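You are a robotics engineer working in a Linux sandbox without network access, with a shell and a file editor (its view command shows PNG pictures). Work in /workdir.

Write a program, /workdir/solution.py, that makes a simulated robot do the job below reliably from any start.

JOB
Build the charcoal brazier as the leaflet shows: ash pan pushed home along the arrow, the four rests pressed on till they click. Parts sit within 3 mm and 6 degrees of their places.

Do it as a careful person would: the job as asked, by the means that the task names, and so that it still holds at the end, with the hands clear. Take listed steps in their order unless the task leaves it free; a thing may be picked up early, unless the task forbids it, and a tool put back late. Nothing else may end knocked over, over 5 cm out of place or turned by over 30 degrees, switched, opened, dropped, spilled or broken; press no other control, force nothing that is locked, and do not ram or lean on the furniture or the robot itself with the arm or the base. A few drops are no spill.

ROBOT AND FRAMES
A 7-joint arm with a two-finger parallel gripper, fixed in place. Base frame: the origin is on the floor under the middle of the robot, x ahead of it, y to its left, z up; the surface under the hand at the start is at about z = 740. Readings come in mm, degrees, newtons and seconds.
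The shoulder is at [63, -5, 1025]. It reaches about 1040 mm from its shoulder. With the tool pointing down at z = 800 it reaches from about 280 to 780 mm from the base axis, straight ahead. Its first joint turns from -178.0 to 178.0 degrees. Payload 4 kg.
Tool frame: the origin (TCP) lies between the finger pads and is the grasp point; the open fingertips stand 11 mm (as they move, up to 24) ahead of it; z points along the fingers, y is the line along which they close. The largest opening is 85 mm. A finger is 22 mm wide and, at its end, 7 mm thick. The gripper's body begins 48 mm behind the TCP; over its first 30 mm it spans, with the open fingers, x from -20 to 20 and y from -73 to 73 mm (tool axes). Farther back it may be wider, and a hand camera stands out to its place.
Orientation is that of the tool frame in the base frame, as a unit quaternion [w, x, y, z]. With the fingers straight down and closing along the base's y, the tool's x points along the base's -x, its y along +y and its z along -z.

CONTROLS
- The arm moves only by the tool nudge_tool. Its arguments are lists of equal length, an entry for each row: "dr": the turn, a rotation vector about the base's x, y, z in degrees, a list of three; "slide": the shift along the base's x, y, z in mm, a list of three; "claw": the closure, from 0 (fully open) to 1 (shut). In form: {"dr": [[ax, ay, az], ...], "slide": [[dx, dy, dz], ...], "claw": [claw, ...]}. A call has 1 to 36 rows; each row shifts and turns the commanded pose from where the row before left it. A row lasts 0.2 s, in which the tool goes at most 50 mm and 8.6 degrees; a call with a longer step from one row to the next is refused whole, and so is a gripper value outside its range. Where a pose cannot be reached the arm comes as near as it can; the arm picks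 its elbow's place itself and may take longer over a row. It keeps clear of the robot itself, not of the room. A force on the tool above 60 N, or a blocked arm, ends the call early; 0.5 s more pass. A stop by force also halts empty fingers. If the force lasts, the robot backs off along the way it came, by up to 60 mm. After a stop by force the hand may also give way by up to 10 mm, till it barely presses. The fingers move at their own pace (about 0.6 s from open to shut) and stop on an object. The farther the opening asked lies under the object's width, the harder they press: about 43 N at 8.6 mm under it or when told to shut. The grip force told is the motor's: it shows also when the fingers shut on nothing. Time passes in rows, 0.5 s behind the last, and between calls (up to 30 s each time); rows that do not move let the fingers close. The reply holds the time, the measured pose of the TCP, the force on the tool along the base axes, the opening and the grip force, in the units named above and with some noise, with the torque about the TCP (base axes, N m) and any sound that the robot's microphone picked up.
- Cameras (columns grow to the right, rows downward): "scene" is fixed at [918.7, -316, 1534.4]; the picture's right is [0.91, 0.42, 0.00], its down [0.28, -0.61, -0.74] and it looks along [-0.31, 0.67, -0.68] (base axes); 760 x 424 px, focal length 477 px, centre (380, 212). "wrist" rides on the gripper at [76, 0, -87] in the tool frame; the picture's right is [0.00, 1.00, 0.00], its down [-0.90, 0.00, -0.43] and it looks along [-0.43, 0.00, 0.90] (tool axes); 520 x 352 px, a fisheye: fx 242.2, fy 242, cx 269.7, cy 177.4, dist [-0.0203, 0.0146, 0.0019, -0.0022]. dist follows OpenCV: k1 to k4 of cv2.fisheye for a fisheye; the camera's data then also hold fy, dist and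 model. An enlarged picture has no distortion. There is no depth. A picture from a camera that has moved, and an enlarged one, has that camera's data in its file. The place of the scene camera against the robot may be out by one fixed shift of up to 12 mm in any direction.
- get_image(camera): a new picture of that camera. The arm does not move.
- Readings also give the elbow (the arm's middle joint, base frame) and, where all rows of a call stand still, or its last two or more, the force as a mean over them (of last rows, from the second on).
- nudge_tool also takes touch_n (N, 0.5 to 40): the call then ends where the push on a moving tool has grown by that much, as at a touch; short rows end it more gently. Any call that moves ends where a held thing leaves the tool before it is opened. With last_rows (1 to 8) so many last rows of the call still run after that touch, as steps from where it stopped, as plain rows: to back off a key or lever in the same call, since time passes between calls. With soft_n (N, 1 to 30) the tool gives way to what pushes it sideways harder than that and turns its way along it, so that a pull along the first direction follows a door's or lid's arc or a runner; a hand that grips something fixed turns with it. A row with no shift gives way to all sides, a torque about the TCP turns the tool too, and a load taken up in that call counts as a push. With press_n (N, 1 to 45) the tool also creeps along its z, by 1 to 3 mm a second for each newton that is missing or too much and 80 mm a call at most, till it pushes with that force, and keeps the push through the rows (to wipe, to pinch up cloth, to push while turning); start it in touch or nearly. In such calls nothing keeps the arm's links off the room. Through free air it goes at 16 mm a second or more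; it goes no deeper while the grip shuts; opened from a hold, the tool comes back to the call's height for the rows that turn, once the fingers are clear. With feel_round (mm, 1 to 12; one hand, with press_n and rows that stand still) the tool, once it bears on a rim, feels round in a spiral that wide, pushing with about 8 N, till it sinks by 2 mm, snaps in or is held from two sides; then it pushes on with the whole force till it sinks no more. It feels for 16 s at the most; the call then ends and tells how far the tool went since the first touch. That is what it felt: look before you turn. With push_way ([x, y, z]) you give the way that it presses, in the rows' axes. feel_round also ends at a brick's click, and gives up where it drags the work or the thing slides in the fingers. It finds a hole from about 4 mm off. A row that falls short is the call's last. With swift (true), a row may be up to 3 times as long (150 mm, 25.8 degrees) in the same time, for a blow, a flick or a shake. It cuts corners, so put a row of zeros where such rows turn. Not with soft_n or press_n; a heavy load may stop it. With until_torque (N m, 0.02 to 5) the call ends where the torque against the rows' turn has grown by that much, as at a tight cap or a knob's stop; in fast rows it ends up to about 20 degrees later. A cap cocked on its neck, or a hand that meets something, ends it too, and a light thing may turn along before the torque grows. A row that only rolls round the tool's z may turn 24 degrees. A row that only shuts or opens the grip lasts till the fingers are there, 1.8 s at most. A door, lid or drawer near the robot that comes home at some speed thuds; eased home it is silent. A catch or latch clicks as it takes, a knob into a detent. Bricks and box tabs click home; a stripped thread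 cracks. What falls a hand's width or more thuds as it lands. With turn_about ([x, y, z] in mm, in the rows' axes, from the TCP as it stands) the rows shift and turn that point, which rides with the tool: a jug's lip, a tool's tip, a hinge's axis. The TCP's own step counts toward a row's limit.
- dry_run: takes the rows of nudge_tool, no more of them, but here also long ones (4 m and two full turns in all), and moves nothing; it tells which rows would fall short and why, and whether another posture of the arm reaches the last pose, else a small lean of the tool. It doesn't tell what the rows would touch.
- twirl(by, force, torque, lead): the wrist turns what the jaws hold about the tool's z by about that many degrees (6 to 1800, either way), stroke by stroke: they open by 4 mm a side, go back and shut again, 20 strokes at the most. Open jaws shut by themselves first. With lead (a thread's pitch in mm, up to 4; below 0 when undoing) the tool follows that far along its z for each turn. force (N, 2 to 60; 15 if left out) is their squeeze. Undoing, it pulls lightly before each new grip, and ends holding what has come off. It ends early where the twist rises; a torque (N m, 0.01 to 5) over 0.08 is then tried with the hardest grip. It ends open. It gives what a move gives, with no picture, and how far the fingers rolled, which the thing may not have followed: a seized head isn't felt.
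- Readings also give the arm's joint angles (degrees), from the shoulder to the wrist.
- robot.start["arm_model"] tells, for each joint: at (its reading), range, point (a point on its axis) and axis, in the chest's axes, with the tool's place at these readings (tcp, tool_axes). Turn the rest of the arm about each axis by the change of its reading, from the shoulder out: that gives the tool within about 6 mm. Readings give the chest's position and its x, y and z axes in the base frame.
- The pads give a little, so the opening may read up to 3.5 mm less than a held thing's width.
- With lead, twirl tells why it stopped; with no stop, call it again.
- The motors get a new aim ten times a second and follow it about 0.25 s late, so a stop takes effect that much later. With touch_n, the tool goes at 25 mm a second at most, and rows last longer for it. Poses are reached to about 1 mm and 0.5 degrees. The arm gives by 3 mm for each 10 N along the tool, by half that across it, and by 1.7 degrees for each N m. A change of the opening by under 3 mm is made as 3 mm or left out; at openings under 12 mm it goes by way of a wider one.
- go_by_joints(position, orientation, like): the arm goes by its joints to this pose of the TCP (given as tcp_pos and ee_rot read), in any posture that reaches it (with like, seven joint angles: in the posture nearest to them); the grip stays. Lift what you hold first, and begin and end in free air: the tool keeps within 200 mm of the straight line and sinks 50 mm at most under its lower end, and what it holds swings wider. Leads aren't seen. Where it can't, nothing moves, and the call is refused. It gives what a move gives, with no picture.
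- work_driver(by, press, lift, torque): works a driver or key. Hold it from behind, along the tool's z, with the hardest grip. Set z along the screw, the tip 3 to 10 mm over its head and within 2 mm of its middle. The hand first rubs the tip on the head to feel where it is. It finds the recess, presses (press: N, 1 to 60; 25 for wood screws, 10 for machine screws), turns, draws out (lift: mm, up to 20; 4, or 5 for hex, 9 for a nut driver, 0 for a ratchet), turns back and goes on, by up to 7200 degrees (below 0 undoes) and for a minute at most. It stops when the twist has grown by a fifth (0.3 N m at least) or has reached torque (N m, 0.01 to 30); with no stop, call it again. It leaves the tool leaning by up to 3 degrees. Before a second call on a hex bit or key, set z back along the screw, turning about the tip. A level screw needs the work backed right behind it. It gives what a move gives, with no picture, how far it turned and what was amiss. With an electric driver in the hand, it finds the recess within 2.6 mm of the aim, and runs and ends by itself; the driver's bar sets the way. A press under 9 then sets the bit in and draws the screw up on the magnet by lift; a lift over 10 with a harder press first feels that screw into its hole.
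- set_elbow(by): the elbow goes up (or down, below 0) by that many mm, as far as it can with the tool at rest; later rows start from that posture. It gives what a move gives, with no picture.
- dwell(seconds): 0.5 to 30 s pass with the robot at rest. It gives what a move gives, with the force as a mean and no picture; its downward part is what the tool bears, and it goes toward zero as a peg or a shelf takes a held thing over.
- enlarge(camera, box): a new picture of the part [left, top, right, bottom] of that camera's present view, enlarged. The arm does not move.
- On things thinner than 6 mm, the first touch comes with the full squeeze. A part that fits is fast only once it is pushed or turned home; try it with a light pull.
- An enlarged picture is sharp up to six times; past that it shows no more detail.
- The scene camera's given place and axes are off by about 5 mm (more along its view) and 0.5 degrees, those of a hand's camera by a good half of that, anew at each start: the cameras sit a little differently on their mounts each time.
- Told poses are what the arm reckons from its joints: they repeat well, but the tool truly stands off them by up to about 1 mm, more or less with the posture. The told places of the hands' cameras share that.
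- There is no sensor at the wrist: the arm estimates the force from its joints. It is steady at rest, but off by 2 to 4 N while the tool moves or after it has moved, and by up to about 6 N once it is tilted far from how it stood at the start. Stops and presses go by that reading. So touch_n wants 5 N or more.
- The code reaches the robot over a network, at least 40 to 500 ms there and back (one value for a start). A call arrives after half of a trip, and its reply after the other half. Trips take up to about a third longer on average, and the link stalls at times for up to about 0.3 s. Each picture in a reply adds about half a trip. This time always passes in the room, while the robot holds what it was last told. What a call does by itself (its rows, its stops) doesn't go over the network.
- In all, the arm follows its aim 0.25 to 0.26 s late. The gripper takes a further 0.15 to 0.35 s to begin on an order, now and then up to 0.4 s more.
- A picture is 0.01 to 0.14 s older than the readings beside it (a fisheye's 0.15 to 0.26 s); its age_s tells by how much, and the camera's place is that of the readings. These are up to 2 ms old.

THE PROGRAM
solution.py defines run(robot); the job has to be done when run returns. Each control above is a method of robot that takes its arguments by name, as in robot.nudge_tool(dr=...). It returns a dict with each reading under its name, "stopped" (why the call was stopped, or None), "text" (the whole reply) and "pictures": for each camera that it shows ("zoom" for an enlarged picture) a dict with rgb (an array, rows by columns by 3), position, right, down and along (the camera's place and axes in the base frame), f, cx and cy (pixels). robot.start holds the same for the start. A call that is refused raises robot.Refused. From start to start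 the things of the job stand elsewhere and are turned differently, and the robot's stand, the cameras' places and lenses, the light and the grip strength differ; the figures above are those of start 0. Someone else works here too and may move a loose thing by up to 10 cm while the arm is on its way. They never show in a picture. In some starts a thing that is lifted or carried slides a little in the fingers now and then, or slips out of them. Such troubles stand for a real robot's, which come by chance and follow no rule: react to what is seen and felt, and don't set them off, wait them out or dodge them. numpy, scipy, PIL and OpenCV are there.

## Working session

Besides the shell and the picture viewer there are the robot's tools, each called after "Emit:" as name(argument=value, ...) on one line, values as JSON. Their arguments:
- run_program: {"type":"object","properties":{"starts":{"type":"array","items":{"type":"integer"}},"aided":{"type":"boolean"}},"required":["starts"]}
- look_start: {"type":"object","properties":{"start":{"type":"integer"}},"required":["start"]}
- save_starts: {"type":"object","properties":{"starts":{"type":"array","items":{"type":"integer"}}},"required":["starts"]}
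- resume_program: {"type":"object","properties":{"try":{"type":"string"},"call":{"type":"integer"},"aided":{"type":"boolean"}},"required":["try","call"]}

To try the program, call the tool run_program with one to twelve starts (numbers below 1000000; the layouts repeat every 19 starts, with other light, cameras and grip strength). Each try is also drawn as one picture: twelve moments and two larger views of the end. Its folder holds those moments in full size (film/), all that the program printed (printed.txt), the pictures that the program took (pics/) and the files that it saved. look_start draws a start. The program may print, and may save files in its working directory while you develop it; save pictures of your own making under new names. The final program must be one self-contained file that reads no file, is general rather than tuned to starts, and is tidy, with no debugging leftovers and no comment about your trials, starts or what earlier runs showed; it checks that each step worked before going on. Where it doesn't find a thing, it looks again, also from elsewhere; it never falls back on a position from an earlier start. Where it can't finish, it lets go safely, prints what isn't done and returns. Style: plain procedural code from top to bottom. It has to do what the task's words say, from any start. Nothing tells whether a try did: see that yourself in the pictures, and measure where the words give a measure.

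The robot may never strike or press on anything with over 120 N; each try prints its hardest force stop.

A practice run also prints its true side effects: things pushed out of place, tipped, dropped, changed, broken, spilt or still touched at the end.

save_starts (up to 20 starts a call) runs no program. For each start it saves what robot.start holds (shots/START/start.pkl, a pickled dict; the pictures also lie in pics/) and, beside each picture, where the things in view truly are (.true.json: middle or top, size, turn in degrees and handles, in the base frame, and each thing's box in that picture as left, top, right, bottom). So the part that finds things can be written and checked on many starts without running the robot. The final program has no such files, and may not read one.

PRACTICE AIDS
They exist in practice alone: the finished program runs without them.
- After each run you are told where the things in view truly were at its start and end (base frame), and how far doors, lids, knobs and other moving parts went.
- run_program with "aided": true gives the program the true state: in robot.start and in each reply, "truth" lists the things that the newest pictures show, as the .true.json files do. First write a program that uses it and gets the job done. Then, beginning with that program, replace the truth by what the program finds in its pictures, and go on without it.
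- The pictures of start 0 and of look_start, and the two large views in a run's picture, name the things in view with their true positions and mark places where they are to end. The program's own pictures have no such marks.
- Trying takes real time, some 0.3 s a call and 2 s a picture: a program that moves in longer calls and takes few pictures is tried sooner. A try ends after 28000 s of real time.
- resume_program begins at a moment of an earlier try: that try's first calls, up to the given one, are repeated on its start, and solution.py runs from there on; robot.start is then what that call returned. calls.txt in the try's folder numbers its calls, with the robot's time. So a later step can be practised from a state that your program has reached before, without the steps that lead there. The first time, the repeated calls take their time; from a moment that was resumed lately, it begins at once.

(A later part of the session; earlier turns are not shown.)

View /workdir/pics/a.png

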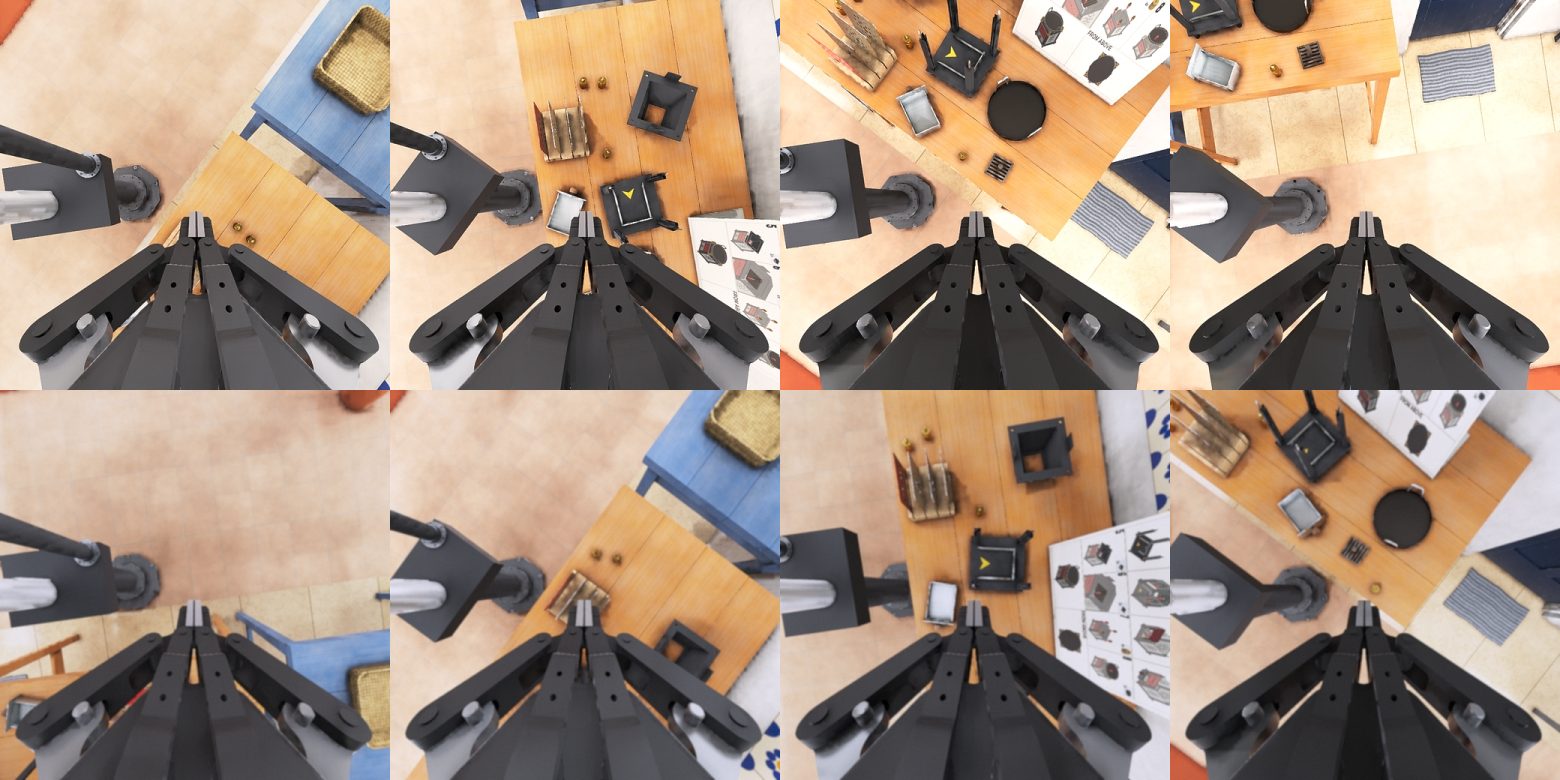

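```bash
cd /workdir; ls -la . dev runs
```

```text
.:
total 44
drwxr-xr-x  7 agent agent 4096 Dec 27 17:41 .
drwxr-xr-x 22 root  root  4096 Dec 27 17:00 ..
drwxr-xr-x  2 agent agent 4096 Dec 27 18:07 dev
drwxr-xr-x  2 agent agent 4096 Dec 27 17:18 pics
drwxr-xr-x 11 agent agent 4096 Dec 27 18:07 runs
drwxr-xr-x 21 agent agent 4096 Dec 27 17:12 shots
-rw-r--r--  1 agent agent 9808 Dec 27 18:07 solution.py
drwxr-xr-x  3 agent agent 4096 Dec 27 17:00 start0

dev:
total 52712
drwxr-xr-x 2 agent agent     4096 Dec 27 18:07 .
drwxr-xr-x 7 agent agent     4096 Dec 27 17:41 ..
-rw-r--r-- 1 agent agent     2222 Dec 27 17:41 P.pkl
-rw-r--r-- 1 agent agent     4540 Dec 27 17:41 dims1.py
-rw-r--r-- 1 agent agent     4183 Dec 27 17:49 dims2.py
-rw-r--r-- 1 agent agent     1938 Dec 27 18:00 exp1.py
-rw-r--r-- 1 agent agent     1781 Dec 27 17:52 exp1b.py
-rw-r--r-- 1 agent agent     2126 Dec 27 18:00 exp2b.py
-rw-r--r-- 1 agent agent      724 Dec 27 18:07 exp3b.py
-rw-r--r-- 1 agent agent     3371 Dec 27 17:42 explib.py
-rw-r--r-- 1 agent agent     3195 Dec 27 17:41 fitdims.py
-rw-r--r-- 1 agent agent  5993005 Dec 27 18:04 grip.pkl
-rw-r--r-- 1 agent agent     1227 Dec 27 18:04 grip.py
-rw-r--r-- 1 agent agent      735 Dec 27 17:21 leaf.py
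-rw-r--r-- 1 agent agent      417 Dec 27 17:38 mont.py
-rw-r--r-- 1 agent agent     4283 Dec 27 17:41 p1_geom.py
-rw-r--r-- 1 agent agent     2863 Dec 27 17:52 p4_motion.py
-rw-r--r-- 1 agent agent 19483569 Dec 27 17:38 shots0.pkl
-rw-r--r-- 1 agent agent 28413232 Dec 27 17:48 shots8.pkl
-rw-r--r-- 1 agent agent     3496 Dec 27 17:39 tri.py

runs:
total 44
drwxr-xr-x 11 agent agent 4096 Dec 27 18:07 .
drwxr-xr-x  7 agent agent 4096 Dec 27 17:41 ..
drwxr-xr-x  4 agent agent 4096 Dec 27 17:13 002_start0
drwxr-xr-x  4 agent agent 4096 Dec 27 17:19 003_start2
drwxr-xr-x  4 agent agent 4096 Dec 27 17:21 004_start2
drwxr-xr-x  4 agent agent 4096 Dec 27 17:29 005_start0
drwxr-xr-x  4 agent agent 4096 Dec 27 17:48 006_start8
drwxr-xr-x  4 agent agent 4096 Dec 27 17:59 007_start8
drwxr-xr-x  4 agent agent 4096 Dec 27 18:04 008_start4
drwxr-xr-x  4 agent agent 4096 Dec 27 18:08 009_start19
drwxr-xr-x  4 agent agent 4096 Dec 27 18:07 009_start24
```

```bash
cd /workdir; cat dev/p1_geom.py dev/p4_motion.py dev/exp1.py dev/exp3b.py
```

```text
import time

import cv2
import numpy as np
from scipy.spatial import ConvexHull
from scipy.spatial.transform import Rotation


# ---------------------------------------------------------------- poses (4 x 4 matrices, mm and degrees)

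def unit(v):
    v = np.asarray(v, float)
    return v / (np.linalg.norm(v, axis=-1, keepdims=True) + 1e-12)


def pose(p=(0, 0, 0), turn=(0, 0, 0)):
    T = np.eye(4)
    T[:3, :3] = Rotation.from_rotvec(np.asarray(turn, float), degrees=True).as_matrix()
    T[:3, 3] = p
    return T


def flat(x, y, z, yaw=0.0):
    return pose((x, y, z), (0, 0, yaw))


def from_axes(p, x, y, z):
    T = np.eye(4)
    T[:3] = np.column_stack([x, y, z, p])
    return T


def inv(T):
    return from_axes(-T[:3, :3].T @ T[:3, 3], *T[:3, :3])


def put(T, p):
    return np.asarray(p, float) @ T[:3, :3].T + T[:3, 3]


def shifted(T, d):
    return pose(d) @ T


def turn_of(T):
    return Rotation.from_matrix(T[:3, :3]).as_rotvec(degrees=True)


def yaw_of(T):
    return np.degrees(np.arctan2(T[1, 0] - T[0, 1], T[0, 0] + T[1, 1]))


def tilt_of(T):
    return np.degrees(np.arccos(np.clip(T[2, 2], -1, 1)))


def apart(A, B):
    """Distance and angle between two poses."""
    D = inv(A) @ B
    return np.linalg.norm(D[:3, 3]), np.linalg.norm(turn_of(D))


def wrap(a, period=360.0):
    return (a + period / 2) % period - period / 2


def heading(a):
    return np.array([np.cos(np.radians(a)), np.sin(np.radians(a)), 0.0])


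def bearing(v):
    return np.degrees(np.arctan2(v[1], v[0]))


# ---------------------------------------------------------------- shapes: edges to match, rods, solids that hide them

def shape():
    return {"points": np.zeros((0, 3)), "ways": np.zeros((0, 3)), "rods": [], "solids": [], "corners": []}


def add_line(m, corners, closed=False, step=4.0):
    corners = np.array(corners, float)
    ends = np.roll(corners, -1, 0)
    for a, b in list(zip(corners, ends))[:None if closed else -1]:
        n = max(1, int(np.linalg.norm(b - a) / step + 0.37))
        m["points"] = np.vstack([m["points"], a + (b - a) * (np.arange(n)[:, None] + 0.5) / n])
        m["ways"] = np.vstack([m["ways"], np.tile(unit(b - a), (n, 1))])


def circle(centre, r, axis=2, n=16):
    a = np.arange(n) * 2 * np.pi / n
    return np.asarray(centre, float) + r * np.roll(np.c_[np.cos(a), np.sin(a), 0 * a], axis + 1, 1)


def add_ring(m, centre, r, axis=2, n=16):
    points = circle(centre, r, axis, n)
    m["points"] = np.vstack([m["points"], points])
    m["ways"] = np.vstack([m["ways"], unit(np.cross(np.eye(3)[axis], points - centre))])


def add_solid(m, corners):
    corners = np.array(corners, float)
    m["solids"].append(np.unique(ConvexHull(corners).equations.round(5), axis=0))
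    m["corners"].append(corners)


def box(xs, ys, zs):
    return np.array([(x, y, z) for x in xs for y in ys for z in zs], float)


def rect(xs, ys, z):
    return np.array([(xs[0], ys[0], z), (xs[1], ys[0], z), (xs[1], ys[1], z), (xs[0], ys[1], z)], float)


def square(half, z):
    return rect((-half, half), (-half, half), z)


def add_rod(m, a, b, r, n=5):
    a, b = np.array(a, float), np.array(b, float)
    m["rods"].append((a + (b - a) * (np.arange(n)[:, None] + 0.5) / n, unit(b - a), r))
    axis = int(np.argmax(abs(b - a)))
    add_solid(m, np.vstack([circle(a, r, axis, 10), circle(b, r, axis, 10)]))


def outline(m, eye):
    """Points and directions of a shape's edges, with its rods' outlines as seen from eye."""
    points, ways = [m["points"]], [m["ways"]]
    for centres, way, r in m["rods"]:
        side = r * unit(np.cross(way, centres - eye))
        points += [centres + side, centres - side]
        ways.append(np.tile(way, (2 * len(centres), 1)))
    return np.vstack(points), np.vstack(ways)


def hidden(points, eye, solids, skin=0.25):
    """Which points have one of the convex solids between them and the eye."""
    out = np.zeros(len(points), bool)
    for planes in solids:
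        a = points @ planes[:, :3].T + planes[:, 3] + skin
        b = planes[:, :3] @ eye + planes[:, 3] + skin
        t = a / np.where(abs(a - b) < 1e-9, 1e-9, a - b)
        enter = np.where(a > 0, t, 0).max(1)
        leave = np.where(b > 0, t, 1).min(1)
        out |= (enter < leave) & ~((a > 0) & (b > 0)).any(1)
    return out


# ---------------------------------------------------------------- moving the arm

def tool_at(p, yaw, lean=0.0):
    """Tool pose with the camera's side towards yaw and the fingers down, leaning towards that side."""
    return flat(*p, yaw) @ pose(turn=(0, -lean, 0)) @ np.diag([1.0, -1.0, -1.0, 1.0])


def note(reply):
    w, x, y, z = reply["ee_rot"]
    S.reply = reply
    S.tool = pose(reply["tcp_pos"], Rotation.from_quat([x, y, z, w]).as_rotvec(degrees=True))
    S.force = np.array(reply["contact_force"], float)
    S.gap = reply["finger_gap"]
    return reply


def between(A, B, t):
    T = pose(turn=t * turn_of(B @ inv(A))) @ A
    T[:3, 3] = A[:3, 3] + t * (B[:3, 3] - A[:3, 3])
    return T


def follow(path, speed=200.0, spin=40.0, hold=0, **options):
    """Moves the tool through the poses of path, easing in and out."""
    path = [S.tool] + list(path)
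    steps = [apart(A, B) for A, B in zip(path, path[1:])]
    clock = np.r_[0, np.cumsum([max(d / speed, a / spin, 1e-6) for d, a in steps])] / ROW_TIME
    calls = int(np.ceil(clock[-1] / 29))
    span = clock[-1] / calls
    ramp = [0.3, 0.65] if speed > 60 and span > 2 else []
    pace = np.array(ramp + [1.0] * int(np.ceil(span - 2 * sum(ramp))) + ramp[::-1])
    for call in range(calls):
        last, slide, dr = S.tool, [], []
        for t in span * (call + np.cumsum(pace) / pace.sum()):
            k = min(np.searchsorted(clock, t) - 1, len(steps) - 1)
            T = between(path[k], path[k + 1], (t - clock[k]) / (clock[k + 1] - clock[k]))
            d, w = T[:3, 3] - last[:3, 3], turn_of(T @ inv(last))
            share = 1 / max(1, np.linalg.norm(d) / 49, np.linalg.norm(w) / 8.4)
            slide.append((d * share).tolist())
            dr.append((w * share).tolist())
            last = between(last, T, share)
        still = [[0, 0, 0]] * (hold if call == calls - 1 else 0)
        note(S.robot.nudge_tool(dr=dr + still, slide=slide + still, claw=[S.claw] * len(dr + still), **options))
        if S.reply["stopped"]:
            break
    return S.reply["stopped"]


def jaws(gap):
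    S.claw = float(np.clip(1 - gap / 85, 0, 1))
    note(S.robot.nudge_tool(dr=[[0, 0, 0]], slide=[[0, 0, 0]], claw=[S.claw]))


def settle():
    note(S.robot.dwell(seconds=0.5))
    return np.array(S.reply["mean force"], float)


def polar(T):
    """Azimuth and radius round the arm's base, the hand's twist against the azimuth, and its lean."""
    out = T[:3, 3] - SHOULDER
    upright = T @ np.diag([1.0, -1.0, -1.0, 1.0])
    yaw = yaw_of(upright)
    lean = turn_of(flat(0, 0, 0, -yaw) @ upright)
    return np.array([bearing(out), np.hypot(*out[:2]), T[2, 3], wrap(yaw - bearing(out)), *lean[:2]])


def unpolar(v):
    p = SHOULDER + v[1] * heading(v[0])
    return flat(p[0], p[1], v[2], v[0] + v[3]) @ pose(turn=(v[4], v[5], 0)) @ np.diag([1.0, -1.0, -1.0, 1.0])
from types import SimpleNamespace
import pickle
S=SimpleNamespace(); ROW_TIME=0.2; SHOULDER=np.array([60,0,1025.])
np.set_printoptions(precision=1,suppress=True,linewidth=200)
def log(m):
    r=S.reply; print(m,r["tcp_pos"],"F",r["contact_force"],"M",r["ft_torque"],"gap",r["finger_gap"],(r["stopped"] or "")[:70],r.get("heard",""))
def truth(name,show=True):
    r=S.robot.get_image(camera='scene'); ts=[t for t in r['truth'] if t['name'].endswith(name)]
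    if show: print('   truth',name,[(t['centre'],t['yaw'],t['tilt'],t['foot_top_z']) for t in ts])
    return [flat(*t['centre'][:2],t['foot_top_z'][0],t['yaw']) for t in ts]
def travel(T,z=980):
    a,b=polar(S.tool),polar(T); a1,b1=a.copy(),b.copy(); a1[2]=max(a[2],z); b1[2]=max(b[2],z)
    if abs(a[3]-S.reply['joint angles'][6])>180: a[3]=a1[3]=a[3]-360*np.sign(a[3])
    for v in (a1,b1):
        while np.linalg.norm(put(unpolar(v),(0,0,-309.5))-SHOULDER)>715: v[1]-=5
    follow([unpolar(a1)]+[unpolar(a1+(b1-a1)*t) for t in np.linspace(0,1,20)]+[T],hold=1)
    follow([T],hold=1)
def up(T,d): return shifted(T,(0,0,d))
def pic(): S.robot.enlarge(camera='wrist',box=[110,20,430,340])
def best(pairs):
    def cost(p): return sum(max(abs(polar(T)[3])-120,0)+max(np.linalg.norm(put(up(T,60),(0,0,-309.5))-SHOULDER)-690,0)*3 for T in p)+abs(polar(p[0])[3]-polar(p[1])[3])*.05
    return min(pairs,key=cost)
def pick(G,gap,lift,name):
    jaws(gap); travel(up(G,50)); pic(); follow([G],speed=50); f0=settle(); log('at'); jaws(0); log('shut'); follow([up(G,lift)],speed=60); print('   ',S.reply['stopped']); print('   weight',settle()-f0); log('lifted'); pic(); truth(name)
def lower(G,above,name,touch=8,extra=3):
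    travel(up(G,above)); settle(); log('above'); pic(); truth(name); follow([up(G,-extra)],speed=25,touch_n=touch); log('down'); print('   dz',S.tool[2,3]-G[2,3],settle())
def release(gap,name):
    jaws(gap); follow([up(S.tool,50)],speed=100); pic(); truth(name)
def run(robot):
    S.robot=robot; S.claw=1; note(robot.start)
    a=polar(S.tool); psi=90*np.sign(S.reply['joint angles'][6]); out=[]
    azs=[-50,-5,40,85]
    if a[0]>17: azs=azs[::-1]
    for az in azs:
        a=polar(S.tool)
        if abs(a[3]-S.reply['joint angles'][6])>180: a[3]-=360*np.sign(a[3])
        b=np.array([az-3.5*np.sign(psi),520,1120,psi,0,-25])
        follow([unpolar(a+(b-a)*t) for t in np.linspace(0,1,12)],speed=240,hold=2)
        r=robot.enlarge(camera='wrist',box=[80,0,460,352]); z=r['pictures']['zoom']; z['tool']=S.tool; z['gap']=S.gap; z['truth']=r.get('truth'); out.append(z)
        print(np.round(polar(S.tool)-b),S.reply['stopped'],z['f'])
    pickle.dump(out,open('survey.pkl','wb'))
```

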